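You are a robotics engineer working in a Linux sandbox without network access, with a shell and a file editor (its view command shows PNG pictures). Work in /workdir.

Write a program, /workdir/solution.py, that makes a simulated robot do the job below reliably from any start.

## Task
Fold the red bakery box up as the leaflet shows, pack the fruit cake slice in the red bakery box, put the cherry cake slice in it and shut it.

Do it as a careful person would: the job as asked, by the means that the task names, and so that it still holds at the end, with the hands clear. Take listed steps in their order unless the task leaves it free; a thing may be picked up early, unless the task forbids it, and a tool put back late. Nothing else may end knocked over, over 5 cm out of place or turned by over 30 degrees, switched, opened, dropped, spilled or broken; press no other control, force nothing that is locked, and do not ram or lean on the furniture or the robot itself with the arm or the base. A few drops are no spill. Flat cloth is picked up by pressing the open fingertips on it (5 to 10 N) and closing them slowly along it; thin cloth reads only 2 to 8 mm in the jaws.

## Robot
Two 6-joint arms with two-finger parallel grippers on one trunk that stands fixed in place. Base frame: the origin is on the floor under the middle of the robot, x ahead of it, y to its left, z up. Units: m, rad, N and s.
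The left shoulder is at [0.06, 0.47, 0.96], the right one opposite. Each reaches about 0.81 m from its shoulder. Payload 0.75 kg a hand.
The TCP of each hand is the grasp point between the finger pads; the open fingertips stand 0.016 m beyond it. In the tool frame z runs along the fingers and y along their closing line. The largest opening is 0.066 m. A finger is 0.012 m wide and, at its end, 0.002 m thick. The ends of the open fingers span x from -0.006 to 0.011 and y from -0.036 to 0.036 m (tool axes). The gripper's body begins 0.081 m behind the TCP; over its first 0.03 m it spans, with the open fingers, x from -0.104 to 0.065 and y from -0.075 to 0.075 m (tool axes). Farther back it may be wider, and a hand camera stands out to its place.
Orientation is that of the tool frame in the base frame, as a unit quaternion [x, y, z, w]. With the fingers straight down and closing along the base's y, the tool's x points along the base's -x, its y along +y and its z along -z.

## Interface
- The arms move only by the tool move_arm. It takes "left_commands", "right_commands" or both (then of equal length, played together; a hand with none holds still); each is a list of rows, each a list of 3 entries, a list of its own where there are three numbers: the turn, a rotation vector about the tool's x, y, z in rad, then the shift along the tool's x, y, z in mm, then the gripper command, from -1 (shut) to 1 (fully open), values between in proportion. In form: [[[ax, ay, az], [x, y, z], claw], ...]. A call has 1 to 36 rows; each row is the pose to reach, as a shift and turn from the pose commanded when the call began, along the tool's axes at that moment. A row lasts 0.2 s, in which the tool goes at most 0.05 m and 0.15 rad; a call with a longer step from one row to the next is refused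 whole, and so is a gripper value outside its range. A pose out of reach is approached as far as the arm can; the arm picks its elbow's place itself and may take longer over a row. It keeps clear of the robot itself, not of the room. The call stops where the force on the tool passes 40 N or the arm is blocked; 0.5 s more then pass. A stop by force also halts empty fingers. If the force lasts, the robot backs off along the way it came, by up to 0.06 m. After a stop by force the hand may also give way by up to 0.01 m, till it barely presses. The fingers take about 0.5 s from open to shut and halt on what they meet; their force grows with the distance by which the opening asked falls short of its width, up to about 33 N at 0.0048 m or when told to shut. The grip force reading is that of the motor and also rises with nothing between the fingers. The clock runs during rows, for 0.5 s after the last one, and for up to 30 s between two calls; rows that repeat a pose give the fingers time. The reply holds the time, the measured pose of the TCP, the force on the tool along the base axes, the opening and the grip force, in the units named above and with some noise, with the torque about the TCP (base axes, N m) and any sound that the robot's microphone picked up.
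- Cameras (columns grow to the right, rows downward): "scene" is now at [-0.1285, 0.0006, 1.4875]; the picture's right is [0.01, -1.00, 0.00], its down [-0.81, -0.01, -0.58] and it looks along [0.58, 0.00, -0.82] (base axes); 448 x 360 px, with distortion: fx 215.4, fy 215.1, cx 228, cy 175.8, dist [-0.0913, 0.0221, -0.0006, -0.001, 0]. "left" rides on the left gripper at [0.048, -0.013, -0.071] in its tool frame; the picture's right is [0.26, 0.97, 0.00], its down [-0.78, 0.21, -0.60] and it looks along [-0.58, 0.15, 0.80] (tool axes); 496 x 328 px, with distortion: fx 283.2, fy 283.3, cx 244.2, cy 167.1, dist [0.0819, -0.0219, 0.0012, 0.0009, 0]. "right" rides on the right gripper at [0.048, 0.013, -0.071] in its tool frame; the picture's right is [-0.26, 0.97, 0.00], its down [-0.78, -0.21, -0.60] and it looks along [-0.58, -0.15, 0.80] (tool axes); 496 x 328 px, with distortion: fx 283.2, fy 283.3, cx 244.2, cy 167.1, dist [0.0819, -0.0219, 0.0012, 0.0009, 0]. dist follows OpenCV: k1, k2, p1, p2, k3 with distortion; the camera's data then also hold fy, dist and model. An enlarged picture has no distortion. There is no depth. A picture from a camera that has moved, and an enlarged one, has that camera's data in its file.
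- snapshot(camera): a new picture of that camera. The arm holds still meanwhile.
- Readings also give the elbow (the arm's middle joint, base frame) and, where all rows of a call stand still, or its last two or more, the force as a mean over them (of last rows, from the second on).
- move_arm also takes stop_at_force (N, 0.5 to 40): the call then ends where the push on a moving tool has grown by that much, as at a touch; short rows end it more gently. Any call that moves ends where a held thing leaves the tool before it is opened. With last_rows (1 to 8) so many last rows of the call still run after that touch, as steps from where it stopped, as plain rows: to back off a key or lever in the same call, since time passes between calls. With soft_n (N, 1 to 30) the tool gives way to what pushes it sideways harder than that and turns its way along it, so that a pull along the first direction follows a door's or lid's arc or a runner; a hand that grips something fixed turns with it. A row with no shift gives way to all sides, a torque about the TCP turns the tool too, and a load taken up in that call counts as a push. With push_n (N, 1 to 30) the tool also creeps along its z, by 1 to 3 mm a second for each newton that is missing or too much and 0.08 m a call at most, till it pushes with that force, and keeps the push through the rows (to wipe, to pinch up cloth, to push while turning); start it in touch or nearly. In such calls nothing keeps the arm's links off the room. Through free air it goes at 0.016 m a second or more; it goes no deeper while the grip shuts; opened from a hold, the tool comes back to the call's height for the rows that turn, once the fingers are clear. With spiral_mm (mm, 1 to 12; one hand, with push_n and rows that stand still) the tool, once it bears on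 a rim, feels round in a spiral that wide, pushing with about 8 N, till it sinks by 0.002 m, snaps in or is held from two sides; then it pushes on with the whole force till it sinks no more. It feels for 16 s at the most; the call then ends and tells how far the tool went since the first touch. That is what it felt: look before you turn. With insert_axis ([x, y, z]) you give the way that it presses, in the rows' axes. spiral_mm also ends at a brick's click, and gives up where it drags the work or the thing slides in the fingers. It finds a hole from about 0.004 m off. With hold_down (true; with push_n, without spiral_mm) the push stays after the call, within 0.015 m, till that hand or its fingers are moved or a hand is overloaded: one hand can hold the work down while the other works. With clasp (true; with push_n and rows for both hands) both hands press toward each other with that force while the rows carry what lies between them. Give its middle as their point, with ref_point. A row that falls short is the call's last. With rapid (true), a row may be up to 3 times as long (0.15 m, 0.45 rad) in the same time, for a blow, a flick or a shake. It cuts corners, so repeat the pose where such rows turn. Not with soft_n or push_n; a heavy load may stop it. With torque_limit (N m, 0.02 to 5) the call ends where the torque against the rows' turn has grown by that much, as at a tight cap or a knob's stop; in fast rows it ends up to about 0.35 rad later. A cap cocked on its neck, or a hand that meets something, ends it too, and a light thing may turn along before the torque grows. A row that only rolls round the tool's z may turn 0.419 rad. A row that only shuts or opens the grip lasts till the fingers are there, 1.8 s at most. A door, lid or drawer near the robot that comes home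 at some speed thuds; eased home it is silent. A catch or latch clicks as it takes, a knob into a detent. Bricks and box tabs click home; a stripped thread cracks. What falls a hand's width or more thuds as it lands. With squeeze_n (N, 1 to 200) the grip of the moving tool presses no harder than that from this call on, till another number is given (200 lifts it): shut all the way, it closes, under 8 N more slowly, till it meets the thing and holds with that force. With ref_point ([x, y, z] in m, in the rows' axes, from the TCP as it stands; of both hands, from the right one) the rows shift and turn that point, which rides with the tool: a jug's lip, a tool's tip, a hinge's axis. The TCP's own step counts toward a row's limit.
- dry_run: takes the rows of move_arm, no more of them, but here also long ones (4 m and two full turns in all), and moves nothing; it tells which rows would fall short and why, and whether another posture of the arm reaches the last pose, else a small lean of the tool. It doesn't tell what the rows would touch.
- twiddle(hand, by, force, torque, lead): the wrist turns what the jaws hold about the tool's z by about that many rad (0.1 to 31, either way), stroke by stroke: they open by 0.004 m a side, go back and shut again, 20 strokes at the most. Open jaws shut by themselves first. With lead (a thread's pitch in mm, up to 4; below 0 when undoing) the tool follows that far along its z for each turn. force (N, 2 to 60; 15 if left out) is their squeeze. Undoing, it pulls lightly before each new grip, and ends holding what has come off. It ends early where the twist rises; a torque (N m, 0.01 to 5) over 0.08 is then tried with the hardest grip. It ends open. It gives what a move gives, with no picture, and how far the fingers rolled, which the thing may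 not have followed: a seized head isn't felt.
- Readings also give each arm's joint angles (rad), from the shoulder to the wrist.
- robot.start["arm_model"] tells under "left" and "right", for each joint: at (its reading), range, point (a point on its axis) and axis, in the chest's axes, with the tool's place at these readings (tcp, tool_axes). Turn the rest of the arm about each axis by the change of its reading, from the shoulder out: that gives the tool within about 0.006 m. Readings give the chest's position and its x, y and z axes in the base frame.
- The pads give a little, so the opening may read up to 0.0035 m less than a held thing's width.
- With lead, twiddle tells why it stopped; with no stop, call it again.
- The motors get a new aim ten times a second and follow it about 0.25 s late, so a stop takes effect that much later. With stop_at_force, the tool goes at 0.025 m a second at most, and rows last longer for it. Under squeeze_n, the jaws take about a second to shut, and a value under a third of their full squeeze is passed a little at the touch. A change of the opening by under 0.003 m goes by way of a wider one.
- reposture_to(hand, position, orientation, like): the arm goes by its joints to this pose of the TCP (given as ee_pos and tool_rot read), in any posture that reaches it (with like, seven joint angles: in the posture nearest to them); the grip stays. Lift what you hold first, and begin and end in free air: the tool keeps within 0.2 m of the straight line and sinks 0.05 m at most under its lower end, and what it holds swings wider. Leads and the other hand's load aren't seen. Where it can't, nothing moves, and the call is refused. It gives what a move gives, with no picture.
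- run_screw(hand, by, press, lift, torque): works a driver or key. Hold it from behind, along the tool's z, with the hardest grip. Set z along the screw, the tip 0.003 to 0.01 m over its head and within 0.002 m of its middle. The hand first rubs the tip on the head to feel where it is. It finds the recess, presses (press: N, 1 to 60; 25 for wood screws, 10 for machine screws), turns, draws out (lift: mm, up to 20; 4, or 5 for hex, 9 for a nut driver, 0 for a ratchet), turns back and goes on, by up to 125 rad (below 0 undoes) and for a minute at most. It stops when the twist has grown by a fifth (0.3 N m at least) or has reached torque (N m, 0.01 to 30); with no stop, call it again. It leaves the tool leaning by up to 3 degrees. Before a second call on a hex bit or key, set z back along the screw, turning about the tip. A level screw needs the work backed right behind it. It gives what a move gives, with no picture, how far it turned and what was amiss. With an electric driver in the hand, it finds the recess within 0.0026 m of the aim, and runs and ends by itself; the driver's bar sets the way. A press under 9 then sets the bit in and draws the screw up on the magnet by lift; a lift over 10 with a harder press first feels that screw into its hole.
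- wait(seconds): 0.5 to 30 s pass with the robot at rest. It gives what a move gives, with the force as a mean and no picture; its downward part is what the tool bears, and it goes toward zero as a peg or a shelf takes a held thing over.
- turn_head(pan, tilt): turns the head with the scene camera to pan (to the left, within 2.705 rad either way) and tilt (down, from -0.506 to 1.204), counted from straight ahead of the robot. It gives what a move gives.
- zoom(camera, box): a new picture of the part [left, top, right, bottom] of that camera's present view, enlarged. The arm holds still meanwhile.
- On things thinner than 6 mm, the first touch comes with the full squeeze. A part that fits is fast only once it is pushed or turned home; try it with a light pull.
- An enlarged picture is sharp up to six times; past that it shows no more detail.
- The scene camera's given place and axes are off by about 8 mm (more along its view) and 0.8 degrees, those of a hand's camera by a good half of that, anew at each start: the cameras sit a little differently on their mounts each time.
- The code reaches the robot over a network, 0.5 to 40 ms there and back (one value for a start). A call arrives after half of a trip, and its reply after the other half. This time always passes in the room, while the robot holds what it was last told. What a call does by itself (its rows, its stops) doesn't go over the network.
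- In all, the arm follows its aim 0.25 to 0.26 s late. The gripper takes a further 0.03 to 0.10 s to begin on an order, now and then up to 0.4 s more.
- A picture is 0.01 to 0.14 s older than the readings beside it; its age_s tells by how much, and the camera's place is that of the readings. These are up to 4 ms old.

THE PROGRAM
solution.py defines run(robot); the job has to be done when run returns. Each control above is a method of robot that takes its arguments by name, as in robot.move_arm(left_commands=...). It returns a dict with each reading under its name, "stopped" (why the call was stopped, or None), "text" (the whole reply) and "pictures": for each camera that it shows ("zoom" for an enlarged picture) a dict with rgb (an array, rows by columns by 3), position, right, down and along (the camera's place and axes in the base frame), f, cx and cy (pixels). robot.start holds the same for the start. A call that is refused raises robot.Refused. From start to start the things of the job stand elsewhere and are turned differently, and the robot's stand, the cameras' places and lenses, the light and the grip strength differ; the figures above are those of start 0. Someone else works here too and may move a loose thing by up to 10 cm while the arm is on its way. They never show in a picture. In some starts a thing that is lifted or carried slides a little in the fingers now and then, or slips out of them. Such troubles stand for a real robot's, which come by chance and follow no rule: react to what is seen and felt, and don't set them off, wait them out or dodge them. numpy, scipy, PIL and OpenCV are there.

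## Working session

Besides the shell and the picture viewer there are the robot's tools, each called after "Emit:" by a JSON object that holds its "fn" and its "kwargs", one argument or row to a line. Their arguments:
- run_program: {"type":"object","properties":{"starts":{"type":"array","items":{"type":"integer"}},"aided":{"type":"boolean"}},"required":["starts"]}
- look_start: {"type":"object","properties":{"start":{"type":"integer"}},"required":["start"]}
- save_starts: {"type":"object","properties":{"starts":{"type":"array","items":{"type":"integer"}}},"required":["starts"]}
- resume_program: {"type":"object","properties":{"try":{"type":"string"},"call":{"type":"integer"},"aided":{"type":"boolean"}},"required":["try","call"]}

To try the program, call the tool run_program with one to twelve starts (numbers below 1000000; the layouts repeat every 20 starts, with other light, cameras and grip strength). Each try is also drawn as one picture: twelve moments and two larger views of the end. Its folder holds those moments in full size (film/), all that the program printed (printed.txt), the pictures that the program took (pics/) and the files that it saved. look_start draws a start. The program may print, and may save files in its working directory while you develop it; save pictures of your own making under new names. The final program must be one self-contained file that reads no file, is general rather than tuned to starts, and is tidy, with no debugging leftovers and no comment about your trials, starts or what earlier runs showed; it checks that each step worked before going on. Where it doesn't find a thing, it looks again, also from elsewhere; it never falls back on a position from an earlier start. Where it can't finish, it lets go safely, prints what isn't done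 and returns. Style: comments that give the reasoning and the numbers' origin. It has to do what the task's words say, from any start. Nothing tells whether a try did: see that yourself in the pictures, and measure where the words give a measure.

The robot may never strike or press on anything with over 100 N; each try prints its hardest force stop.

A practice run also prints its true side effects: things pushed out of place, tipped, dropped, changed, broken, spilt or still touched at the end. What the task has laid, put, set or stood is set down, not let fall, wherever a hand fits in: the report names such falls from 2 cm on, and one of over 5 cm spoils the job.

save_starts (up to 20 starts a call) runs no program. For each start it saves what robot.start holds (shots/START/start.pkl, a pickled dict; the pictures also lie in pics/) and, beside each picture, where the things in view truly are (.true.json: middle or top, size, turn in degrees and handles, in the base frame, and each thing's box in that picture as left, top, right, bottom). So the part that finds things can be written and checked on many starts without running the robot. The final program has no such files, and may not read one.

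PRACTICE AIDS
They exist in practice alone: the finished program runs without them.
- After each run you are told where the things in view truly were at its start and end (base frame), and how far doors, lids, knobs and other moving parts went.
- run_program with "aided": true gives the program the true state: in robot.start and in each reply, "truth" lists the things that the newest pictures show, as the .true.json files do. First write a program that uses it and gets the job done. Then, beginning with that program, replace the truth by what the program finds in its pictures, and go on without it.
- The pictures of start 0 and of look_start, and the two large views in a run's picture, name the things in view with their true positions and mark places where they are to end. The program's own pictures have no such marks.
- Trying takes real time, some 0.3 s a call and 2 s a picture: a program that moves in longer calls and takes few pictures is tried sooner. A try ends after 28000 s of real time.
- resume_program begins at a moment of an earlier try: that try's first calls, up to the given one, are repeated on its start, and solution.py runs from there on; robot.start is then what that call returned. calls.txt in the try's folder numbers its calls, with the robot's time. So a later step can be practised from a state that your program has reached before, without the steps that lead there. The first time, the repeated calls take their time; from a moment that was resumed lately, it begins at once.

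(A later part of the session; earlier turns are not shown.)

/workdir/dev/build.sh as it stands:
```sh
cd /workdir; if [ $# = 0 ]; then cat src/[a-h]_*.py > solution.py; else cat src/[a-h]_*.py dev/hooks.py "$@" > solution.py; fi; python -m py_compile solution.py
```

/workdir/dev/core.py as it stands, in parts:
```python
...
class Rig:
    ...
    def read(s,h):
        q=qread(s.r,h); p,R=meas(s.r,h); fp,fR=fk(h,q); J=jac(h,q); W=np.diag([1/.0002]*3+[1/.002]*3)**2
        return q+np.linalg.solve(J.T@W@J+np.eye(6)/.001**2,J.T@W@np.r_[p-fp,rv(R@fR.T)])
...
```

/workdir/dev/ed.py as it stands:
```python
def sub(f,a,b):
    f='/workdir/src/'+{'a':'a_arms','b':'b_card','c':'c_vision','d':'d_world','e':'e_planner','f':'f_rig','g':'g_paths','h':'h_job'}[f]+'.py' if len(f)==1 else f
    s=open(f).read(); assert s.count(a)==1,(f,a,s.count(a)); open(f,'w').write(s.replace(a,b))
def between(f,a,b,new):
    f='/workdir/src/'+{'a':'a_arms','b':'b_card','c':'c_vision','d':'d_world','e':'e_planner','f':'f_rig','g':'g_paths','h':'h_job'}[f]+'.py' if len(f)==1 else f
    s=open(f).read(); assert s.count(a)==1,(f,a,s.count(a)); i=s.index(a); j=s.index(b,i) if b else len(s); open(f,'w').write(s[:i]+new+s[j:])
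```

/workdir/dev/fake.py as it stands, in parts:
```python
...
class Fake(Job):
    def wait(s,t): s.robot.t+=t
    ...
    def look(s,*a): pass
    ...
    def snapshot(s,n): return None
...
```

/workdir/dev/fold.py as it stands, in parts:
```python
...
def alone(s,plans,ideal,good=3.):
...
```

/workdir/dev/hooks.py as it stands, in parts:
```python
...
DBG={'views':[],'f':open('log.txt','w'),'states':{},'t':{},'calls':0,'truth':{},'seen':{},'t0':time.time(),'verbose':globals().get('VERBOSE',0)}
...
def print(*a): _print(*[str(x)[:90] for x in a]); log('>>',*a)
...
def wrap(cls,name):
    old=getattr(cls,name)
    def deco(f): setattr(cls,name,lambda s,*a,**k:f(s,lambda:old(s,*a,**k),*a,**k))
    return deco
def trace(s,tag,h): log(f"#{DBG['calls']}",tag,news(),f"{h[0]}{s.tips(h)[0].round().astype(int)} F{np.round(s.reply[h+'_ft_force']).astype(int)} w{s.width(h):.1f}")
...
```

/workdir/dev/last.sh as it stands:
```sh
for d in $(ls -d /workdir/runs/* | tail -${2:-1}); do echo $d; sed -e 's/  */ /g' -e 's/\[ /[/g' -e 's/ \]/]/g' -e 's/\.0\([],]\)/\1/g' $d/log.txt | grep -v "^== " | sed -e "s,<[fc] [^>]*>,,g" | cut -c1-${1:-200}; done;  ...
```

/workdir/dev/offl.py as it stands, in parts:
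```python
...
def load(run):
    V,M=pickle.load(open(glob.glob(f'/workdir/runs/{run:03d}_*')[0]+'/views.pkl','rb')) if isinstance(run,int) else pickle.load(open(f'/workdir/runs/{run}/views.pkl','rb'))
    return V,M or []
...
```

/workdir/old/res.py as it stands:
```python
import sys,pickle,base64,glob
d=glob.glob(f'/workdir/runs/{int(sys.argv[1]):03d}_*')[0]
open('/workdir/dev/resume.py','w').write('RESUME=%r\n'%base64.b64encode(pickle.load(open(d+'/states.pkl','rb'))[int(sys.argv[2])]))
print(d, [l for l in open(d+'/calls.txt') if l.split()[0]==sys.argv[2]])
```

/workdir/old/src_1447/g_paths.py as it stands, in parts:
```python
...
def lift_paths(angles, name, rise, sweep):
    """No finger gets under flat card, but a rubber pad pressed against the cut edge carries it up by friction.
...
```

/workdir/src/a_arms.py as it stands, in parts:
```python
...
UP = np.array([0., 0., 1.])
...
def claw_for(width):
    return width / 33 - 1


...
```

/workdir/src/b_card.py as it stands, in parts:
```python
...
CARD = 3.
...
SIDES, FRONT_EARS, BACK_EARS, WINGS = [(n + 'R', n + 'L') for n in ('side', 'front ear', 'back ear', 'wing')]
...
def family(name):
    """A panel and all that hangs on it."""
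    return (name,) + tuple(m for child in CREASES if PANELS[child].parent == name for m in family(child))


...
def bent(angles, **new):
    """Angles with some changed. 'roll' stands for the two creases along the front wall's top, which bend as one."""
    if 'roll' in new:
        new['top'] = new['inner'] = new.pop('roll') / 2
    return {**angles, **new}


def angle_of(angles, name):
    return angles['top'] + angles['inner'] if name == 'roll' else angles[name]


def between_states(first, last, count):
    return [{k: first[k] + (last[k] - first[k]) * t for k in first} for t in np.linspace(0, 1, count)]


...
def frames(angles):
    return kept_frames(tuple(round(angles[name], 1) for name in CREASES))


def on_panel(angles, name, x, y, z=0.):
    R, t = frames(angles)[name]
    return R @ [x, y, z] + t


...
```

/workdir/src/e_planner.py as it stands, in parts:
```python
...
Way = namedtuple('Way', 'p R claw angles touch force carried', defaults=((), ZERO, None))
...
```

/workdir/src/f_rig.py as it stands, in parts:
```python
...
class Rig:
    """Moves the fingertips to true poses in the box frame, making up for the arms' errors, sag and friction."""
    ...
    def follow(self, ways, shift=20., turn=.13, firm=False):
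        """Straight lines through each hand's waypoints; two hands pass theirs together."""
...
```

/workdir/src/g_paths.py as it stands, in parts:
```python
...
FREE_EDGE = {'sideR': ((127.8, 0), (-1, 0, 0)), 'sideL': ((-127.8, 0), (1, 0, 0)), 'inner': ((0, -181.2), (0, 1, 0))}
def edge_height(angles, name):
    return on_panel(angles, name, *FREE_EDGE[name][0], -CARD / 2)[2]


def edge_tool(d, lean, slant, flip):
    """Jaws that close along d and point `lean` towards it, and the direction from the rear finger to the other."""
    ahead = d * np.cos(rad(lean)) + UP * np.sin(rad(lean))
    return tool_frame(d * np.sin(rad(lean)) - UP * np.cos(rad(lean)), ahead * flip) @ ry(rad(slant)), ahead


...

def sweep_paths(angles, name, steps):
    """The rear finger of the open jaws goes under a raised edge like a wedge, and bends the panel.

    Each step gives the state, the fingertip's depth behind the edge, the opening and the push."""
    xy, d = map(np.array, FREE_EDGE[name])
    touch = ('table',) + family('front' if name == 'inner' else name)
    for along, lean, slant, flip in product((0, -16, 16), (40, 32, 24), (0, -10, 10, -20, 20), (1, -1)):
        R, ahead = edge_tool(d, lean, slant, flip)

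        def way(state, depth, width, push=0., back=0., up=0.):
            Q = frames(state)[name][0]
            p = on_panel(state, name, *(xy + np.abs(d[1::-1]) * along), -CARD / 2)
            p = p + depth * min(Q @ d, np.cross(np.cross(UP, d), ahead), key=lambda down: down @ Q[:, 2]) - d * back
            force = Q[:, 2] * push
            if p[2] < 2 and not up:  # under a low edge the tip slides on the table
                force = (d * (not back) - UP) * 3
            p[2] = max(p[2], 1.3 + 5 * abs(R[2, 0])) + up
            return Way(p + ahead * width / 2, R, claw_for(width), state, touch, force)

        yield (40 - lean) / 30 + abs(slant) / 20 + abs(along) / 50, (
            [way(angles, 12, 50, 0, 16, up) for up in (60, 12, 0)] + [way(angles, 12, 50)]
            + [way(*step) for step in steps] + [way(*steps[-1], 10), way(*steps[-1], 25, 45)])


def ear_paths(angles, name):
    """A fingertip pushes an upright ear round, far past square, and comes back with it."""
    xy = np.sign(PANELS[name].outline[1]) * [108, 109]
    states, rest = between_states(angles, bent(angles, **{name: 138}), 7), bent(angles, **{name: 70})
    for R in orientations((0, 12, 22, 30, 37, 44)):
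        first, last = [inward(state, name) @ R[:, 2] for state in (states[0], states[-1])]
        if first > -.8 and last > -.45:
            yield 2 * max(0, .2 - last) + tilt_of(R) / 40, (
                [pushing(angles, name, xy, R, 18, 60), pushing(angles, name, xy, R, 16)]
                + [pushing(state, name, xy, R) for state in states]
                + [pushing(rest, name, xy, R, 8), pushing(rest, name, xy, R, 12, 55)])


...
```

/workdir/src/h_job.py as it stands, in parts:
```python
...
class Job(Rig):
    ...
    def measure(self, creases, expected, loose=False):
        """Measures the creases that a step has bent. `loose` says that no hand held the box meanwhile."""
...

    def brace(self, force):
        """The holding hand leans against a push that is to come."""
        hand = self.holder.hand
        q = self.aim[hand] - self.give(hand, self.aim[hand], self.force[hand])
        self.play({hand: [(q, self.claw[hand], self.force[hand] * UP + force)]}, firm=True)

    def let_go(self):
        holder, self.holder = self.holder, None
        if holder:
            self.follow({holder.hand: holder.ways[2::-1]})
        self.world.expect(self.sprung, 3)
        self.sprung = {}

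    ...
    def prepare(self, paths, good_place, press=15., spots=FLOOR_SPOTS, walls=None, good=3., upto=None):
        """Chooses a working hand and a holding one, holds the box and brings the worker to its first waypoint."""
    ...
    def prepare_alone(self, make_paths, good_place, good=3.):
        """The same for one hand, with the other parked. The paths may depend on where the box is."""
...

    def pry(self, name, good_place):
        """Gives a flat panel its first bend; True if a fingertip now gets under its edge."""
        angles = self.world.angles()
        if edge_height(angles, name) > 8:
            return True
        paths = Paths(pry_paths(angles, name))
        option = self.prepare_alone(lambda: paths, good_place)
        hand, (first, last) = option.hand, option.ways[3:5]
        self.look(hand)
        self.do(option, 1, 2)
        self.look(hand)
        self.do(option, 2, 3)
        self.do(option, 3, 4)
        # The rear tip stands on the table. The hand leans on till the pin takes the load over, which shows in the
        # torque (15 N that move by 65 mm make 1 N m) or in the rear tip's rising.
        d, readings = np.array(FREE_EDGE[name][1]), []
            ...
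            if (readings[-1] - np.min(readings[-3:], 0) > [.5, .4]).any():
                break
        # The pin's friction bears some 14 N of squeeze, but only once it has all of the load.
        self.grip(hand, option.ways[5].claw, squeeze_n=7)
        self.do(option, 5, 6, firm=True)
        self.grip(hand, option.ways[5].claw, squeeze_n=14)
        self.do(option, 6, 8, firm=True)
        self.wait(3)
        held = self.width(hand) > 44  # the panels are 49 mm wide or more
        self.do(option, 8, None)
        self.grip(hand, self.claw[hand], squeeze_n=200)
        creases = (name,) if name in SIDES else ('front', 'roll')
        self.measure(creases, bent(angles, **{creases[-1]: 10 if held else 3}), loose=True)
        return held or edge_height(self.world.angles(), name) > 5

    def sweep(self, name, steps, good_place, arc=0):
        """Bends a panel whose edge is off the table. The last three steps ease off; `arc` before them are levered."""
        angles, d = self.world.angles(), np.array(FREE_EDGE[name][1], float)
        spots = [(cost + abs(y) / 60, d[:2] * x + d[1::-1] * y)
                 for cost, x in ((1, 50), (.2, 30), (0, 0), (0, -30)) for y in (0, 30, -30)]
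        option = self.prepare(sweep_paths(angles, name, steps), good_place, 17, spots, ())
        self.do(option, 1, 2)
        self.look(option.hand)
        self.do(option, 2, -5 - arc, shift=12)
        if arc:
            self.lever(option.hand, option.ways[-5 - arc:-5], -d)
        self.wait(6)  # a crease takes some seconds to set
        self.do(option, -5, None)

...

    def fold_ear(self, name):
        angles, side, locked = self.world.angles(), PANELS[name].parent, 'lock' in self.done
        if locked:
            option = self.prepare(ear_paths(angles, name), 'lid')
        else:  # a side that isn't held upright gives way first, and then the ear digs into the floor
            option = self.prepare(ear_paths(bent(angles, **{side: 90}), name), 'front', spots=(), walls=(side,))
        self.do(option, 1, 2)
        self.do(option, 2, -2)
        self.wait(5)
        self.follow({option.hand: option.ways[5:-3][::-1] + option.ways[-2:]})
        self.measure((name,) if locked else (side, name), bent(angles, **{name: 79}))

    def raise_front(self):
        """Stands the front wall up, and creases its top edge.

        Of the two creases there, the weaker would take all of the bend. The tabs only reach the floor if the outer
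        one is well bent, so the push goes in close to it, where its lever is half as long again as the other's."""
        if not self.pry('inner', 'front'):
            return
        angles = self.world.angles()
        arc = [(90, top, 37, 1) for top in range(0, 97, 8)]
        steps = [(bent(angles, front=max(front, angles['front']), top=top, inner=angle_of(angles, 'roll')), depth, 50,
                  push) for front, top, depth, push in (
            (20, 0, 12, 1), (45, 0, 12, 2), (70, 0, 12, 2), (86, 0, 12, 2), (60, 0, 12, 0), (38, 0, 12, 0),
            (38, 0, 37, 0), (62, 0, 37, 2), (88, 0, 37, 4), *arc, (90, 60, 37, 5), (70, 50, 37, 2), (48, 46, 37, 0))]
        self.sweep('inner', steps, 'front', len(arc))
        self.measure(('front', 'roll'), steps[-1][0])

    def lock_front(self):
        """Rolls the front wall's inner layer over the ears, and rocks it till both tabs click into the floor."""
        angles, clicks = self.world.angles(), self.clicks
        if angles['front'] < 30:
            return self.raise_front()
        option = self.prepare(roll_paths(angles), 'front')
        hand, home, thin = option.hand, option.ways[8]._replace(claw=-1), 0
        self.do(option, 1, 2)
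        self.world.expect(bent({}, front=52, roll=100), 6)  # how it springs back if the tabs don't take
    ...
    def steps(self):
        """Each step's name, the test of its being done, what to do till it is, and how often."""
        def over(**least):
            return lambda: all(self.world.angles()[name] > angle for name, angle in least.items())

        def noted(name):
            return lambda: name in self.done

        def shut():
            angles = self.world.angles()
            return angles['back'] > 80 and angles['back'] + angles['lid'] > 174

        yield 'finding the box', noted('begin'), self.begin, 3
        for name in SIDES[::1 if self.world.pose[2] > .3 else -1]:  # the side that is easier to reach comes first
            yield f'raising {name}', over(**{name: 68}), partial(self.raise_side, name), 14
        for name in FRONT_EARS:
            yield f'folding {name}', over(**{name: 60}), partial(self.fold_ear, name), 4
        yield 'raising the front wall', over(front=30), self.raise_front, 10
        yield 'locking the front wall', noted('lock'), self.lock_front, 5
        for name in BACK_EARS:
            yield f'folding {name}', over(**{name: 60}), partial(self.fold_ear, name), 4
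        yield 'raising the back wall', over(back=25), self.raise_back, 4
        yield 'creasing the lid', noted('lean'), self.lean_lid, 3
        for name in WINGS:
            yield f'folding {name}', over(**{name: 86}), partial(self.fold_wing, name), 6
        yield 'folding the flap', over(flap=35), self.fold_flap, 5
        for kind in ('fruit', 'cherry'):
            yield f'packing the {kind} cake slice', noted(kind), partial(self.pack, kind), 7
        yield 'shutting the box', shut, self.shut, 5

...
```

View /workdir/runs/088_start4/film.png

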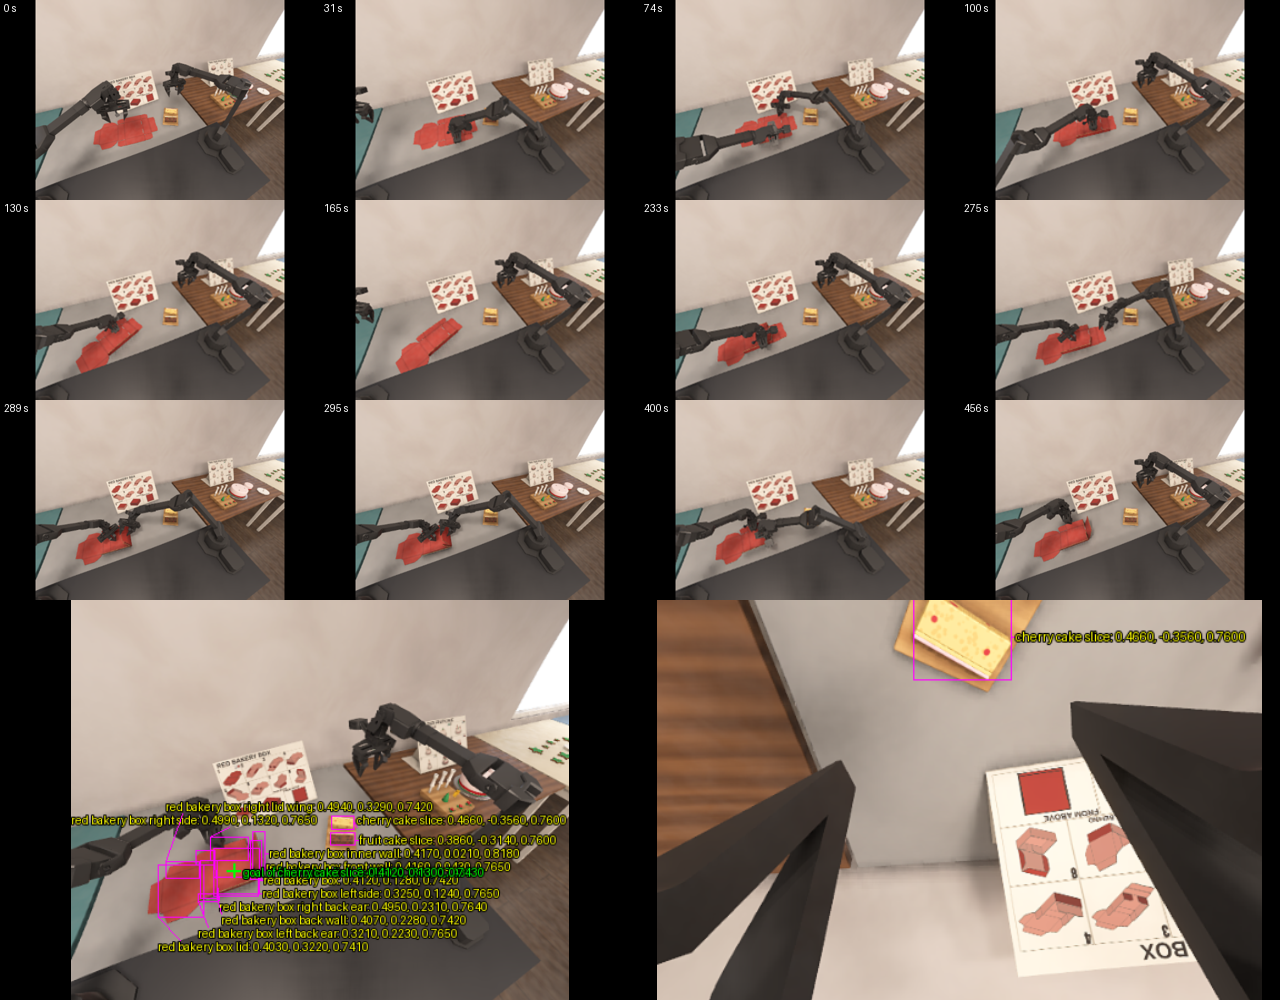

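```bash
cd /workdir; for d in $(ls -d runs/0[5-8]*); do if [ -f $d/log.txt ] && grep -q "top=[4-9]" $d/log.txt; then echo "--- $d"; grep -E "top=|inner=|click" $d/log.txt | sed -E 's/<r[^>]*>//; s/F\[.*\]//' | cut -c1-110 | head -14; fi; done | tail -120
```

```text
--- runs/051_start0
#138 pinched sideR=89 sideL=81 fearR=87 bearR=-3 front=49 top=45 inner=2 <380 104 6 t0> [76.4 24.  24.4]  w1.8
#141 2:8 aim [-35.  -63.9  11.8] sideL=91 fearR=90 front=90 top=98 inner=60 <381 107 5 t0> [-33.9 -57.3  20.1]
#142 squeezed inner=63  [-33.7 -58.   20. ]  w20.1
#145 rock 6 top=76 inner=93  [-34.1 -62.9  21.4]  w14.4
#146 rock -4 sideL=88 fearL=91 top=71 inner=100 <380 105 6 t0> [-33.4 -63.7  21. ]  w13.2
#147 rock 7 fearL=90 inner=108 <380 106 6 t0> [-33.7 -65.   20. ]  w9.2
#148 rock 0 top=80 inner=100 <380 104 6 t0> [-33.8 -67.3  19.5]  w8.6
SOUND heard: click, click
--- runs/052_start0
#175 1:2 aim [  0.  289.2  13.5] sideR=90 sideL=90 fearR=90 bearL=80 front=90 top=79 inner=100 <379 106 6 t0> 
--- runs/053_start0
#176 1:2 aim [  0.  -70.6  29. ] sideR=90 sideL=90 fearL=90 bearR=84 bearL=80 front=90 top=79 inner=100 <379 1
SOUND heard: click, click
#178 3:6 aim [  0.   -8.8 123.2] top=82 inner=99 back=27 lid=11 <374 140 4 t38> [ -3.5  -7.3 119.3]  w9.1
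#182 9:-2 aim [  0.  -70.6  29. ] bearR=85 bearL=84 top=76 inner=104 back=34 <379 109 6 t1> [ -0.7 -70.   26.9
--- runs/054_start0
#191 pinched sideR=89 sideL=89 fearR=90 fearL=90 bearR=84 bearL=84 front=90 top=76 inner=104 <379 111 6 t0> [ 
--- runs/055_start0
#209 1:2 aim [ 84.  187.4 115.8] sideR=89 sideL=89 bearR=86 top=77 back=42 lid=17 wingR=59 <378 108 5 t0> [ 81
#220 1:2 aim [-101.   160.5  131.8] bearL=86 inner=103 <374 108 7 t0> [-100.7  160.6  129.8]  w30.3
--- runs/056_start0
#219 1:2 aim [-101.   160.5  131.8] sideR=89 sideL=89 fearR=90 bearR=86 bearL=86 front=90 top=77 inner=103 bac
--- runs/057_start0
#227 1:2 aim [-83.7 180.4 122.5] sideR=89 sideL=89 bearR=86 bearL=86 front=90 top=77 inner=103 back=45 lid=18 
--- runs/058_start0
#246 1:2 aim [-30.  283.   73.3] sideR=89 sideL=88 bearR=84 front=90 top=77 inner=103 back=27 lid=15 wingR=97 
--- runs/059_start0
#238 1:2 aim [  0.  187.2 184.4] sideR=89 sideL=89 fearR=90 bearR=86 bearL=85 front=90 top=77 inner=103 lid=18
#251 1:2 aim [  0.  -70.6  29. ] inner=102 back=3 <381 107 2 t0> [ -1.5 -67.8  25. ]  w35.9
#253 3:6 aim [  0.   -1.2 128. ] bearL=84 inner=104 back=35 lid=10 <375 145 2 t43> [ -3.1   1.9 123.1]  w8.8
#256 9:-2 aim [  0.  -70.6  29. ] bearR=85 bearL=84 top=72 inner=108 back=38 <378 109 3 t1> [ -1.6 -69.6  26.1
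#257 -2:None aim [  0.  -70.6  84. ] inner=106 <378 109 3 t0> [ -1.4 -70.1  81.9]  w36.3
--- runs/060_start0
#265 pinched sideR=89 sideL=89 bearR=84 bearL=84 front=90 top=74 inner=106 back=37 lid=8 wingR=97 wingL=98 fla
#271 let go fearL=90 bearR=87 bearL=87 inner=104 back=63 lid=15 <381 40 2 t0> 
--- runs/061_start0
#263 1:2 aim [  0.  -70.5  33. ] sideR=89 sideL=89 bearR=85 bearL=84 front=90 top=74 inner=105 back=37 lid=8 w
#267 6:9 aim [  0.  -75.5  34. ] top=80 inner=101 back=82 <378 117 3 t7> [  0.3 -67.4  47. ]  w11.2
#269 9:10 aim [  0.   15.3 154.4] top=84 inner=97 back=90 lid=29 <379 117 3 t9> [  0.6  17.5 150.7]  w0.0
#270 10:11 aim [  0.  -11.9 133.3] top=88 inner=92 lid=48 <380 118 3 t12> [  1.3  -8.6 130.5]  w0.0
#271 11:12 aim [  0. -29. 110.] top=90 inner=90 lid=65 <380 118 3 t14> [  1.  -26.3 107.2]  w0.0
#273 13:14 aim [  0.  -42.8  68.1] top=92 inner=88 back=89 lid=88 <381 118 3 t14> [  0.7 -42.9  69.5]  w0.0
--- runs/062_start0
#263 1:2 aim [  0.  -70.5  33. ] sideR=89 sideL=89 bearR=85 bearL=84 front=90 top=74 inner=105 back=37 lid=8 w
--- runs/063_start0
#238 1:2 aim [  0.  187.2 184.4] sideR=89 sideL=89 fearR=90 bearR=86 bearL=85 front=90 top=77 inner=103 lid=18
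#255 9:-2 aim [  0.  -70.6  29. ] bearR=85 bearL=84 top=74 inner=106 back=38 <379 108 4 t1> [ -0.4 -70.1  26.8
#256 -2:None aim [  0.  -70.6  84. ] inner=104 <378 108 4 t0> [ -0.4 -69.7  81.9]  w36.3
#269 12:13 aim [  0.  -40.7  79.9] top=76 inner=103 lid=77 flap=110 <381 104 5 t0> [  1.8 -38.4  79.7]  w0.0
--- runs/064_start0
#238 1:2 aim [  0.  187.2 184.4] sideR=89 sideL=89 fearR=90 bearR=86 bearL=85 front=90 top=77 inner=103 lid=18
#252 9:-2 aim [  0.  -70.6  29. ] bearR=85 bearL=84 top=73 inner=107 back=38 <375 113 3 t1> [ -0.9 -69.3  26.8
#253 -2:None aim [  0.  -70.6  84. ] inner=106 <374 113 3 t0> [ -0.4 -69.7  81.7]  w35.9
--- runs/065_start0
#259 1:2 aim [-12.  -70.6  33. ] sideR=89 sideL=89 fearR=90 bearR=85 bearL=84 front=90 top=73 inner=106 back=3
--- runs/066_start0
#259 1:2 aim [-12.  -70.6  33. ] sideR=89 sideL=89 fearL=90 bearR=85 bearL=84 front=90 top=73 inner=106 back=3
--- runs/069_start0
#184 t259 measured front 49(50) top 26(45) inner 25(2) [411. 136.  12.] feR=80 front=50 top=45 
!! 206 heard: click, click
#212 t294 measured front 90(90) [378.  96.   4.] sideR=90 sideL=89 feR=90 feL=90 front=90 top=79 inner=100 
#249 t354 measured back 37(37) lid 5(6) [377.  95.   4.] beR=84 beL=84 top=72 inner=107 back=37 lid=6
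#320 t472 measured feR 89(82) front 86(51) top 78(49) inner 105(62) back 40(45) lid 22(16) wingL 88(88) [375. 
#337 to[-12 -71  29] feR=76 feL=75 front=28 top=55 lid=11  l[-13 -76  37]  w35.9
#338 grip front=5 top=36 inner=48 back=9  l[-13 -71  28]  w2.0
#339 to[-12 119 142] sideR=79 front=47 top=49 inner=56 back=42 lid=17  l[-15 116 137]  w2.0
#341 to[-12 -71  29] front=8 top=31 inner=51 back=13 lid=11  l[-11 -71  31]  w2.0
#342 to[-12 -71  84] front=16 top=39 l[-12 -70  86]  w35.8
--- runs/073_start4
END 474 623.8 {'move_arm': (13, 18), 'zoom': (7, 3), 'snapshot': (11, 6)} sideR=90 sideL=86 feR=90 feL=95 fron
--- runs/074_start4
END 28 626.2 {'move_arm': (12, 18), 'zoom': (2, 1), 'snapshot': (12, 5), 'reposture_to': (2, 3)} sideR=90 side
--- runs/075_start4
#409 to[ 7 68 73] sideR=79 sideL=79 feR=81 feL=80 front=53 top=28 inner=12  <f 386 -314 z20 -114 t0> <c 466 -3
#419 to[-35 -65  13] sideL=82 feR=90 feL=90 front=90 top=20 inner=104 r[-32 -56  38]  w34.9
#423 to[80 17 72] sideL=88 top=56 inner=122  l[79 16 72]  w23.8
#424 to[-41 -66  86] sideR=79 sideL=80 feR=81 feL=81 front=54 top=29 inner=68  r[-41 -66  86]  w23.8
#445 to[79 15 77] sideL=84 feR=92 feL=94 front=91 top=45 inner=60  l[80 16 76]  w23.8
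#446 to[-43 -62 113] sideR=79 sideL=80 feR=81 feL=80 front=54 top=30 inner=66  r[-44 -62 113]  w25.1
#464 to[-35 -65  13] sideL=92 feR=93 feL=131 front=91 top=61 inner=40  r[-33 -45  59]  w23.8
#468 to[79 15 76] sideR=83 sideL=89 feR=89 feL=120 front=87 top=40 inner=66 l[79 16 76]  w23.6
#469 to[-42 -55 106] sideR=79 sideL=80 feR=81 feL=80 front=54 top=31  r[-43 -54 106]  w0.1
#487 to[-35 -65  13] sideL=91 feL=129 front=90 top=64 inner=36  r[-31 -46  61]  w23.7
#491 to[82  9 77] sideR=85 sideL=84 feL=91 top=44 inner=61  l[82 10 77]  w23.9
#492 to[-50 -54 108] sideR=79 sideL=80 feL=80 front=54 top=34 inner=64  r[-49 -54 109]  w24.1
#522 to[83 20 77] sideR=84 sideL=85 feL=94 front=80 top=54 inner=52  l[84 20 77]  w23.7
#523 to[-42 -60 115] sideR=79 sideL=80 feR=81 feL=80 front=54 top=39 inner=55  r[-42 -60 116]  w25.4
--- runs/076_start4
#372 t599 measured front 48(51) top 28(22) inner 27(27) [370. 118.  -4.] front=51 top=22 inner=27 
#383 to[-35 -54  41] feR=91 feL=93 front=91 inner=72 r[-33 -53  48]  w59.5
#384 to[-35 -57  24] top=19 inner=87 r[-33 -52  37]  w64.4
#385 to[-35 -57  24] feL=89 top=22 inner=92 r[-33 -51  34]  w53.8
#386 to[-35 -61  16] top=27 inner=99 r[-34 -54  26]  w57.7
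#387 to[-35 -61  16] sideL=84 inner=104  r[-34 -55  25]  w39.1
#388 to[-35 -65  13] top=38 r[-35 -61  19]  w42.5
#389 to[-35 -65  13] top=42 inner=112 r[-35 -62  18]  w25.9
#390 to[-35 -71  10] sideL=87 top=49 r[-36 -67  13]  w28.8
#391 to[-35 -71  10] top=56 inner=123 r[-37 -69  10]  w8.6
#393 to[-35 -71  10] top=60 inner=120 r[-38 -69   9]  w8.5
#396 to[-35 -71  65] sideL=81 feR=88 feL=82 front=58 top=33 inner=73 r[-35 -70  68]  w30.1
#401 t635 measured front 48(51) top 53(33) inner 52(70) [367. 120.  -3.] front=51 inner=70
#415 to[-35 -61  16] front=63 top=14 inner=86 r[-38 -65   9]  w43.1
--- runs/077_start4
#382 moved l0.4/g30/az0t0[-76,-12,27] [380. 100.   4.] [381. 109.   4.] sideR=82 sideL=81 feR=80 feL=79 beR=-9
END 504 639.6 {'move_arm': (24, 29), 'zoom': (3, 1), 'snapshot': (5, 2), 'reposture_to': (2, 1)} sideR=90 side
--- runs/087_start4
#206 wait top=11 inner=13  r[   0 -148   13]  w52.0
#213 t266 measured front -1(-0) top 1(0) inner 1(-0) [381.  92.  -2.] top=0 inner=-0 
#226 wait sideL=92 feL=74 top=6 inner=4 r[-20 -45  51]  w49.9
#272 wait sideL=79 front=18 top=10 inner=7  r[-15 -52  38]  w49.9
#304 wait front=10 inner=4 r[  6 -55  32]  w49.9
#318 wait sideR=71 sideL=68 feR=86 feL=86 front=81 top=7  r[ -8 -54  36]  w50.0
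--- runs/088_start4
#207 wait top=6 inner=16  r[   0 -151   13]  w47.0
#214 t266 measured front -1(-0) top 2(0) inner 2(2) [362. 110.  -2.] top=0 inner=2 
#229 lever 10 feR=123 feL=119 front=96 top=10 inner=8 r[-19 -47  84]  w50.4
#238 lever 10 sideR=64 sideL=64 feL=148 top=5 inner=4 r[-19 -38  74]  w49.4
#241 lever 10 sideR=60 sideL=60 front=110 top=2 r[-16 -39  67]  w50.0
#294 t358 measured sideR 92(66) feR 81(71) feL 73(89) front 36(51) top 49(-1) inner 49(2) [412. 207. -12.] feR
```

```bash
cd /workdir; cat > /tmp/e.py <<'EOF'
exec(open('/workdir/dev/ed.py').read())
between('g','def sweep_paths(','def ear_paths(','''def wedges(angles, name):
    """The rear finger of the open jaws goes under a raised edge like a wedge.

    Yields a cost, the waypoints that get it there, a function that makes further ones, and the hand's stance."""
    xy, d = map(np.array, FREE_EDGE[name])
    touch = ('table',) + family('front' if name == 'inner' else name)
    for along, lean, slant, flip in product((0, -16, 16), (40, 32, 24), (0, -10, 10, -20, 20), (1, -1)):
        R, ahead = edge_tool(d, lean, slant, flip)

        def way(state, depth=12, width=50, push=0., back=0., up=0.):
            Q = frames(state)[name][0]
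            p = on_panel(state, name, *(xy + np.abs(d[1::-1]) * along), -CARD / 2)
            p = p + depth * min(Q @ d, np.cross(np.cross(UP, d), ahead), key=lambda down: down @ Q[:, 2]) - d * back
            force = Q[:, 2] * push
            if p[2] < 2 and not up:  # under a low edge the tip slides on the table
                force = (d * (not back) - UP) * 3
            p[2] = max(p[2], 1.3 + 5 * abs(R[2, 0])) + up
            return Way(p + ahead * width / 2, R, claw_for(width), state, touch, force)

        yield ((40 - lean) / 30 + abs(slant) / 20 + abs(along) / 50,
               [way(angles, back=16, up=up) for up in (60, 12, 0)] + [way(angles)], way, (along, lean, slant, flip))


def side_paths(angles, name):
    """A side is swept over as far as its ears allow, which is 140 degrees."""
    for cost, ways, way, _ in wedges(angles, name):
        rest = bent(angles, **{name: 84})
        yield cost, ways + [way(bent(angles, **{name: max(a, angles[name])}), 12, width, push) for a, width, push in (
            (25, 50, 3), (45, 50, 4), (70, 46, 4), (100, 38, 4), (120, 30, 4), (137, 30, 5), (120, 30, 2), (100, 36, 0)
        )] + [way(rest, 14, 40, 0, *clear) for clear in ((0, 0), (10, 0), (25, 45))]


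def front_paths(angles):
    """The front wall gets its top crease and is stood up.

    Its tabs only reach the floor if the outer of the two creases along its top has been bent square, and once the
    wall stands the ears are in the way of that. So the jaws first slide over the half raised wall, and press it
    back on to the table by a fingertip next to that crease, with the inner layer upright between them."""
    for cost, ways, way, (along, lean, slant, flip) in wedges(angles, 'inner'):
        def press(share, last=0., beyond=7., width=14., push=8.):
            front, (R, ahead) = (88 - lean) * share, edge_tool(np.array([0, 1, 0]), lean * share - last, slant, flip)
            state = bent(angles, front=front, top=(90 + last) * (1 - share) if width < 20 else 48)
            p = on_panel(state, 'front', along, -125.2 + beyond, CARD / 2 + 5 * abs(R[2, 0]))
            return Way(p - ahead * width / 2, R, claw_for(width) if width > CARD else -1, state, ways[0].touch,
                       -UP * push * (1 - share))

        creased, more = angles, []
        if angle_of(angles, 'roll') < 35:
            creased, raised = bent(angles, front=10, top=48), bent(angles, front=88 - lean)
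            more = ([way(bent(angles, front=max(a, angles['front'])), push=1.5) for a in (16, 34)]
                    + [way(raised, depth, width, 1.5) for depth, width in ((12, 50), (20, 16), (62, 14))]
                    + [press(share) for share in (.75, .5, .25, 0)] + [press(0, last, 1.5, CARD) for last in (0, 5)]
                    + [press(0, 0, 5, 50, 0), way(creased, 20, back=12)])
        yield cost, ways + more + [
            way(bent(creased, front=max(a, creased['front'])), 16, push=push)
            for a, push in ((20, 1), (45, 2), (68, 2), (86, 3), (68, 1))] + [
            way(bent(creased, front=47), 16, 50, 0, *clear) for clear in ((0, 0), (10, 0), (25, 45))]


''')
between('h','    def sweep(self','    def fold_ear(','''    def wedge(self, name, paths, good_place):
        """Holds the box by its floor, and brings the other hand down beside a panel's edge."""
        d = np.array(FREE_EDGE[name][1])
        spots = [(cost + abs(y) / 60, d[:2] * x + d[1::-1] * y)
                 for cost, x in ((1, 50), (.2, 30), (0, 0), (0, -30)) for y in (0, 30, -30)]
        option = self.prepare(paths, good_place, 17, spots, ())
        self.do(option, 1, 2)
        self.look(option.hand)
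        return option

    def raise_side(self, name):
        if self.pry(name, name):
            angles = self.world.angles()
            option = self.wedge(name, side_paths(angles, name), name)
            self.do(option, 2, -5, shift=12)
            self.wait(6)  # a crease takes some seconds to set
            self.do(option, -5, None)
            self.measure((name,), bent(angles, **{name: 86}))

''')
between('h','    def raise_front(self','    def lock_front(','''    def raise_front(self):
        if self.pry('inner', 'front'):
            angles = self.world.angles()
            option = self.wedge('inner', front_paths(angles), 'front')
            creasing = angle_of(angles, 'roll') < 35
            if creasing:
                self.do(option, 2, 13, shift=12)
                self.do(option, 13, 15)
                self.wait(4)
            self.do(option, 15 if creasing else 2, -4, shift=12)
            self.wait(3)
            self.do(option, -4, None)
            self.measure(('front', 'roll'), bent(angles, front=48, roll=max(50, angle_of(angles, 'roll'))))

''')
between('h','    def brace(self','    def let_go(','')
sub('h',"yield 'raising the front wall', over(front=30),","yield 'raising the front wall', over(front=30, top=17),")
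EOF
python /tmp/e.py; cat > dev/e1.py <<'EOF'
LIMIT=1500
@wrap(Job,'wait')
def _(s,call,t):
    call(); s.snapshot('scene'); h=s.worker.hand; trace(s,'wait',h)
_do=Rig.do
def do(s,o,a,b,**k):
    if not DBG['verbose']: return _do(s,o,a,b,**k)
    for w in o.ways[a:b]:
        v=DBG['verbose']; DBG['verbose']=0; s.follow({o.hand:[w]},**k); DBG['verbose']=v; s.snapshot('scene'); trace(s,f'to{w.p.round().astype(int)}',o.hand)
Rig.do=do
TRIES=1
def test(s): steps(s,last='locking',verbose=('front wall',))
EOF
grep -n "world.angles()\['front'\]\|def prepare" src/h_job.py; sed -n 262,283p src/h_job.py; python dev/res.py 088_start4 214 && sh dev/build.sh dev/resume.py dev/e1.py; cat dev/res.py; python -c "
import pickle; print(sorted(pickle.load(open('runs/088_start4/states.pkl','rb'))))"; sed -n 1,12p runs/088_start4/calls.txt; grep -n "^21[0-9]" runs/088_start4/calls.txt | cut -c1-100
```

```text
268:    def prepare(self, paths, good_place, press=15., spots=FLOOR_SPOTS, walls=None, good=3., upto=None):
310:    def prepare_alone(self, make_paths, good_place, good=3.):
433:        if self.clicks >= clicks + 2 or self.world.angles()['front'] > 80:
            self.move_box(lead)
        options = rate(world.pose)[1]
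        if options is None:
            raise Stuck('there is no place for the box at which the hands reach it')
        return options

    def prepare(self, paths, good_place, press=15., spots=FLOOR_SPOTS, walls=None, good=3., upto=None):
        """Chooses a working hand and a holding one, holds the box and brings the worker to its first waypoint."""
        planner, paths, here = self.planner, list(paths), self.world.pose
        states = [way.angles for way in paths[0][1][:upto]]
        states = [states[0], states[len(states) // 2], states[-3], states[-1]]
        if walls is None:  # a pull on a side wall can spring the lock, while jaws on the front wall keep it shut
            walls = ('front',) if 'lock' in self.done else standing_walls(states[0])
        if 'fruit' in self.done:
            spots = ()
        paths, holds = Paths(paths), Paths(hold_paths(spots, states, walls))

        def choose():
            workers, old = planner.options(HANDS, paths), self.holder
            holders = planner.options({OTHER[option.hand] for option in workers}, holds, 0)
            if old and np.array_equal(self.world.pose, here) and (
                    old.ways[2].touch[0] in walls or any(norm(old.ways[2].p[:2] - xy) < 1 for _, xy in spots)):
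/workdir/runs/088_start4 ['214 265.9 s zoom\n']
import sys,pickle,base64,glob
d=glob.glob('/workdir/runs/'+sys.argv[1]+'*')[0]
open('/workdir/dev/resume.py','w').write('RESUME=%r\n'%base64.b64encode(pickle.load(open(d+'/states.pkl','rb'))[int(sys.argv[2])]))
print(d, [l for l in open(d+'/calls.txt') if l.split()[0]==sys.argv[2]])
[179, 214, 255, 294, 338, 376]
1 2.8 s move_arm
2 2.8 s snapshot
3 3.0 s zoom
4 5.7 s move_arm
5 5.7 s zoom
6 5.8 s snapshot
7 6.0 s snapshot
8 8.7 s move_arm
9 8.7 s zoom
10 8.8 s snapshot
11 9.0 s snapshot
12 9.1 s zoom
210:210 262.9 s snapshot
211:211 262.9 s zoom
212:212 265.9 s move_arm
213:213 265.9 s zoom
214:214 265.9 s zoom
215:215 272.3 s move_arm
216:216 272.4 s zoom
217:217 272.5 s snapshot
218:218 272.6 s snapshot
219:219 273.8 s move_arm
```

```bash
cd /workdir; python dev/res.py 087_start4 179 && sh dev/build.sh dev/resume.py dev/e1.py; python -c "import solution"
```

```text
/workdir/runs/087_start4 ['179 225.8 s zoom\n']
```

Emit:
{"fn": "resume_program", "kwargs": {
  "try": "runs/087_start4",
  "call": 179,
  "aided": true
}}

```text
start 4: the program ran to its end; ended at 321 s after 114 calls; force stops 0; side effects: sb box is still touched; picture: runs/089_start4/film.png
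truly, at the start (base frame, m): red bakery box middle [0.422, -0.005, 0.741], turned -5.0 degrees; fruit cake slice middle [0.386, -0.314, 0.76], turned -114.0 degrees; red bakery box inside top [0.422, -0.003, 0.743], turned -5.0 degrees; cherry cake slice middle [0.466, -0.356, 0.76], turned -121.0 degrees; serving board middle [0.426, -0.335, 0.745], turned -117.0 degrees; red bakery box left back ear middle [0.329, 0.103, 0.741], turned to 0.0 degrees (shut 90.0, open 0.0); red bakery box left side middle [0.32, 0.004, 0.741], turned to -0.0 degrees (shut 90.0, open 0.0); red bakery box inner wall middle [0.408, -0.161, 0.741], turned to 0.0 degrees (shut 90.0, open 0.0); red bakery box back wall middle [0.431, 0.094, 0.741], turned to -0.0 degrees (shut 90.0, open 0.0); red bakery box wall top middle [0.411, -0.133, 0.741], turned to -0.0 degrees (shut 90.0, open 0.0); red bakery box left lid wing middle [0.349, 0.2, 0.741], turned to 0.0 degrees (shut 90.0, open 0.0); red bakery box left front ear middle [0.312, -0.096, 0.741], turned to -0.0 degrees (shut 90.0, open 0.0); red bakery box front wall middle [0.413, -0.104, 0.741], turned to -0.0 degrees (shut 90.0, open 0.0); red bakery box lid middle [0.439, 0.189, 0.741], turned to 0.0 degrees (shut 90.0, open 0.0); red bakery box right front ear middle [0.515, -0.114, 0.741], turned to -0.0 degrees (shut 90.0, open 0.0); red bakery box right back ear middle [0.533, 0.085, 0.741], turned to 0.0 degrees (shut 90.0, open 0.0)
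truly, at the end (base frame, m): red bakery box middle [0.365, 0.108, 0.741], turned -2.0 degrees; fruit cake slice middle [0.386, -0.314, 0.76], turned -114.0 degrees; red bakery box inside top [0.365, 0.109, 0.743], turned -2.0 degrees; cherry cake slice middle [0.466, -0.356, 0.76], turned -121.0 degrees; red bakery box back wall middle [0.368, 0.207, 0.742], turned to 0.3 degrees (shut 90.0, open 0.0); red bakery box right side middle [0.446, 0.105, 0.767], turned to 80.0 degrees (shut 90.0, open 0.0); red bakery box left side middle [0.285, 0.111, 0.767], turned to 82.2 degrees (shut 90.0, open 0.0); red bakery box right back ear middle [0.45, 0.204, 0.766], turned to -0.9 degrees (shut 90.0, open 0.0); red bakery box left back ear middle [0.288, 0.21, 0.767], turned to -0.1 degrees (shut 90.0, open 0.0); red bakery box right front ear middle [0.414, 0.031, 0.772], turned to 81.1 degrees (shut 90.0, open 0.0); red bakery box left front ear middle [0.31, 0.033, 0.771], turned to 77.8 degrees (shut 90.0, open 0.0); red bakery box front wall middle [0.361, 0.008, 0.741], turned to -0.0 degrees (shut 90.0, open 0.0); red bakery box inner wall middle [0.359, -0.049, 0.747], turned to 4.8 degrees (shut 90.0, open 0.0); red bakery box wall top middle [0.36, -0.021, 0.742], turned to 5.6 degrees (shut 90.0, open 0.0); red bakery box lid middle [0.372, 0.302, 0.742], turned to -0.3 degrees (shut 90.0, open 0.0); red bakery box right lid wing middle [0.463, 0.302, 0.742], turned to 0.1 degrees (shut 90.0, open 0.0)
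truly, parts that move: red bakery box left back ear turns from 90 (shut) to 0 (open) degrees: 0 at the start, -0.1 to 0 on the way, -0.1 at the end; red bakery box left side turns from 90 (shut) to 0 (open) degrees: -0 at the start, -0 to 89.8 on the way, 82.2 at the end; red bakery box inner wall turns from 90 (shut) to 0 (open) degrees: 0 at the start, -0.1 to 23.7 on the way, 4.8 at the end; red bakery box back wall turns from 90 (shut) to 0 (open) degrees: -0 at the start, -0 to 0.3 on the way, 0.3 at the end; red bakery box wall top turns from 90 (shut) to 0 (open) degrees: -0 at the start, -0.1 to 25.6 on the way, 5.6 at the end; red bakery box left lid wing turns from 90 (shut) to 0 (open) degrees: 0 at the start, 0 to 0.2 on the way, 0.2 at the end; red bakery box left front ear turns from 90 (shut) to 0 (open) degrees: -0 at the start, -0 to 78.2 on the way, 77.8 at the end; red bakery box front wall turns from 90 (shut) to 0 (open) degrees: -0 at the start, -0.2 to 6.1 on the way, -0 at the end
```

```bash
cd /workdir; sh dev/last.sh 150
```

```text
/workdir/runs/089_start4
#184 to[-76 -12 27] sideR=80 sideL=82 feR=82 feL=78 <r 378 101 z1 4 t0>   l[-78 -12 24] F[2 -5 5] w35.7
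#185 grip sideL=90 l[-77 -12 23] F[2 -5 8] w1.9
#186 to[-93 -4 27] <r 361 100 z2 -2 t0> l[-94 -4 24] F[9 -14 -6] w1.9
#188 to[-93 -4 27] sideL=82 l[-94 -4 24] F[8 -12 -5] w35.9
#190 to[-93 -4 92] l[-94 -4 89] F[-2 3 -8] w35.9
#192 moved l0.4/g25/az0t0[-76,-12,27] [360. 100. -2.] [359. 101. -2.] 
#179 plan r1.9/g11/az90t6[0,-158,3] 11s
#197 to[0 -158 13] r[-2 -157 12] F[2 3 6] w61.0
#200 to[0 -158 3] r[-3 -158 4] F[-3 -1 12] w61.0
#202 to[0 -158 3] r[-3 -158 4] F[0 2 20] w60.7
#203 to[0 -158 3] r[-3 -158 3] F[-9 -11 18] w61.0
#204 to[0 -158 3] r[-3 -158 3] F[-9 -10 16] w60.6
#205 to[0 -158 3] r[-3 -158 3] F[-8 -11 17] w60.6
#206 to[0 -158 3] r[-3 -158 3] F[-10 -10 17] w61.0
#207 to[0 -158 3] r[-3 -158 2] F[-9 -10 16] w60.8
#208 to[0 -158 3] r[-3 -158 2] F[-9 -10 16] w60.8
#209 to[0 -158 3] r[-3 -158 3] F[-10 -13 16] w60.8
#210 grip r[-3 -156 3] F[-1 0 16] w53.0
#212 to[0 -154 3] inner=2 r[-2 -154 4] F[-9 -18 16] w52.9
#213 grip r[-2 -154 4] F[-3 -8 17] w53.2
#215 to[0 -154 8] top=4 inner=8 r[-2 -152 8] F[-8 -17 15] w52.6
#217 to[0 -153 12] top=9 inner=13 r[-2 -150 13] F[-11 -24 16] w52.2
#219 wait r[-2 -150 13] F[-8 -18 15] w52.2
#221 to[0 -154 19] top=0 inner=0 <r 363 107 z2 -2 t0> r[2 -152 19] F[14 25 -7] w55.3
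#223 to[0 -155 64] r[0 -154 62] F[14 21 -3] w55.3
#224 grip r[-1 -155 62] F[14 22 -4] w55.3
#229 t269 measured front -2(-0) top 2(0) inner 1(0) [361. 107. -2.] 
#229 plan r1.5/g12/az90t40[0,-170,17] l0.7/g24/az-150t12[0,30,4] 11s
#235 to[2 31 16] l[1 34 13] F[4 -3 4] w0.1
#236 to[0 30 4] l[-1 35 4] F[0 2 26] w0.1
#239 to[0 -170 29] r[-1 -171 27] F[-7 -8 7] w49.9
#242 to[0 -170 17] r[0 -169 19] F[0 -4 13] w49.9
#244 to[0 -154 17] r[5 -160 19] F[-13 -27 20] w50.7
#246 to[0 -150 39] top=6 inner=6 r[3 -158 33] F[-1 -13 -8] w51.3
#248 to[0 -135 69] front=6 top=26 inner=24 r[3 -137 69] F[-2 -7 -6] w50.3
#250 to[0 -118 89] front=-0 top=6 inner=5 r[-2 -116 89] F[-2 -2 -8] w50.2
#252 to[0 -126 72] r[-2 -125 71] F[2 3 5] w15.8
#254 to[0 -100 38] r[-4 -99 39] F[-8 -10 7] w14.2
#256 to[0 -115 25] r[-3 -116 21] F[-10 -12 4] w14.2
#258 to[0 -120 18] r[-3 -123 12] F[-11 -14 4] w14.2
#260 to[0 -124 11] r[-2 -125 7] F[-9 -13 5] w14.1
#262 to[0 -125 3] top=0 r[-2 -125 4] F[-10 -17 11] w14.5
#264 to[0 -125 3] top=4 r[-1 -127 4] F[-14 -21 14] w0.1
#266 to[0 -125 3] r[-1 -126 4] F[-13 -22 12] w0.1
#268 wait r[-1 -127 4] F[-11 -18 13] w0.1
#270 to[0 -145 3] top=0 inner=1 r[-1 -142 5] F[12 18 -5] w49.9
#272 to[0 -137 57] top=6 inner=5 r[0 -138 55] F[11 10 -8] w50.0
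#274 to[0 -119 72] r[-1 -115 73] F[0 1 -7] w50.0
#276 to[0 -90 94] r[-3 -87 91] F[-8 -10 4] w50.0
#278 to[0 -57 101] r[-3 -57 97] F[-11 -14 3] w50.0
#280 to[0 -31 98] r[-4 -31 93] F[-11 -15 3] w50.0
#282 wait r[-3 -30 93] F[-9 -11 2] w50.0
#284 to[0 -57 101] r[-1 -56 99] F[12 15 -5] w50.0
#286 to[0 -87 95] r[0 -87 92] F[11 13 -6] w50.0
#288 to[0 -97 95] r[-1 -96 93] F[11 12 -5] w50.0
#290 to[0 -112 140] r[0 -112 137] F[11 12 -5] w50.0
#293 t321 measured front -1(-0) top 5(6) inner 5(5) [363. 108. -1.] 
STUCK it did not take
END 106 321.2 {'move_arm': (53, 57), 'zoom': (9, 3), 'snapshot': (49, 21), 'wait': (3, 9)} 
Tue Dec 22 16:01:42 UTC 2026
```

```bash
cd /workdir; cat > /tmp/e.py <<'EOF'
exec(open('/workdir/dev/ed.py').read())
sub('g','''    touch = ('table',) + family('front' if name == 'inner' else name)
    span = 58 if name in SIDES else 53.5  # the strip is pinned, or its two creases would share the bend and spring back
''','''    touch, span = ('table',) + family(name), 58
''')
sub('g','def front_paths(angles):','''def lift_paths(angles):
    """The front is twice as long as a side, so a fingertip pushed against its cut edge lifts it by friction alone."""
    for cost, ways, way, _ in wedges(angles, 'inner'):
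        raised = bent(angles, front=27)
        yield cost, (ways + [way(state, push=1.5) for state in between_states(angles, raised, 4)[1:]]
                     + [way(raised, back=25, up=up) for up in (0, 30)])


def front_paths(angles):''')
sub('h','''        creases = (name,) if name in SIDES else ('front', 'roll')
        self.measure(creases, bent(angles, **{creases[-1]: 10 if held else 3}), loose=True)
''','''        self.measure((name,), bent(angles, **{name: 10 if held else 3}), loose=True)
''')
sub('h','def pry(self, name, good_place):','def pry(self, name):')
sub('h','''        option = self.prepare_alone(lambda: paths, good_place)
        hand, (first''','''        option = self.prepare_alone(lambda: paths, name)
        hand, (first''')
sub('h','self.pry(name, name)','self.pry(name)')
sub('h','Gives a flat panel its','Gives a flat side its')
sub('h','# the panels are 49 mm wide or more','# the side is 51 mm wide')
between('h','    def raise_front(self','    def lock_front(','''    def raise_front(self):
        angles = self.world.angles()
        if edge_height(angles, 'inner') < 7:
            option = self.wedge('inner', lift_paths(angles), 'front')
            self.do(option, 2, -2, shift=12)
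            self.wait(2)
            self.do(option, -2, None)
            self.measure(('front', 'roll'), bent(angles, front=4, roll=4))
            angles = self.world.angles()
            if edge_height(angles, 'inner') < 3:
                return
        option = self.wedge('inner', front_paths(angles), 'front')
        creasing = angle_of(angles, 'roll') < 35
        if creasing:
            self.do(option, 2, 13, shift=12)
            self.do(option, 13, 15)
            self.wait(4)
        self.do(option, 15 if creasing else 2, -4, shift=12)
        self.wait(3)
        self.do(option, -4, None)
        self.measure(('front', 'roll'), bent(angles, front=48, roll=max(50, angle_of(angles, 'roll'))))

''')
EOF
python /tmp/e.py; sed -i "s/verbose=('front wall',)/verbose=('front wall',)/" dev/e1.py; sh dev/build.sh dev/resume.py dev/e1.py; python -c "import solution"
```

```text
(no output)
```

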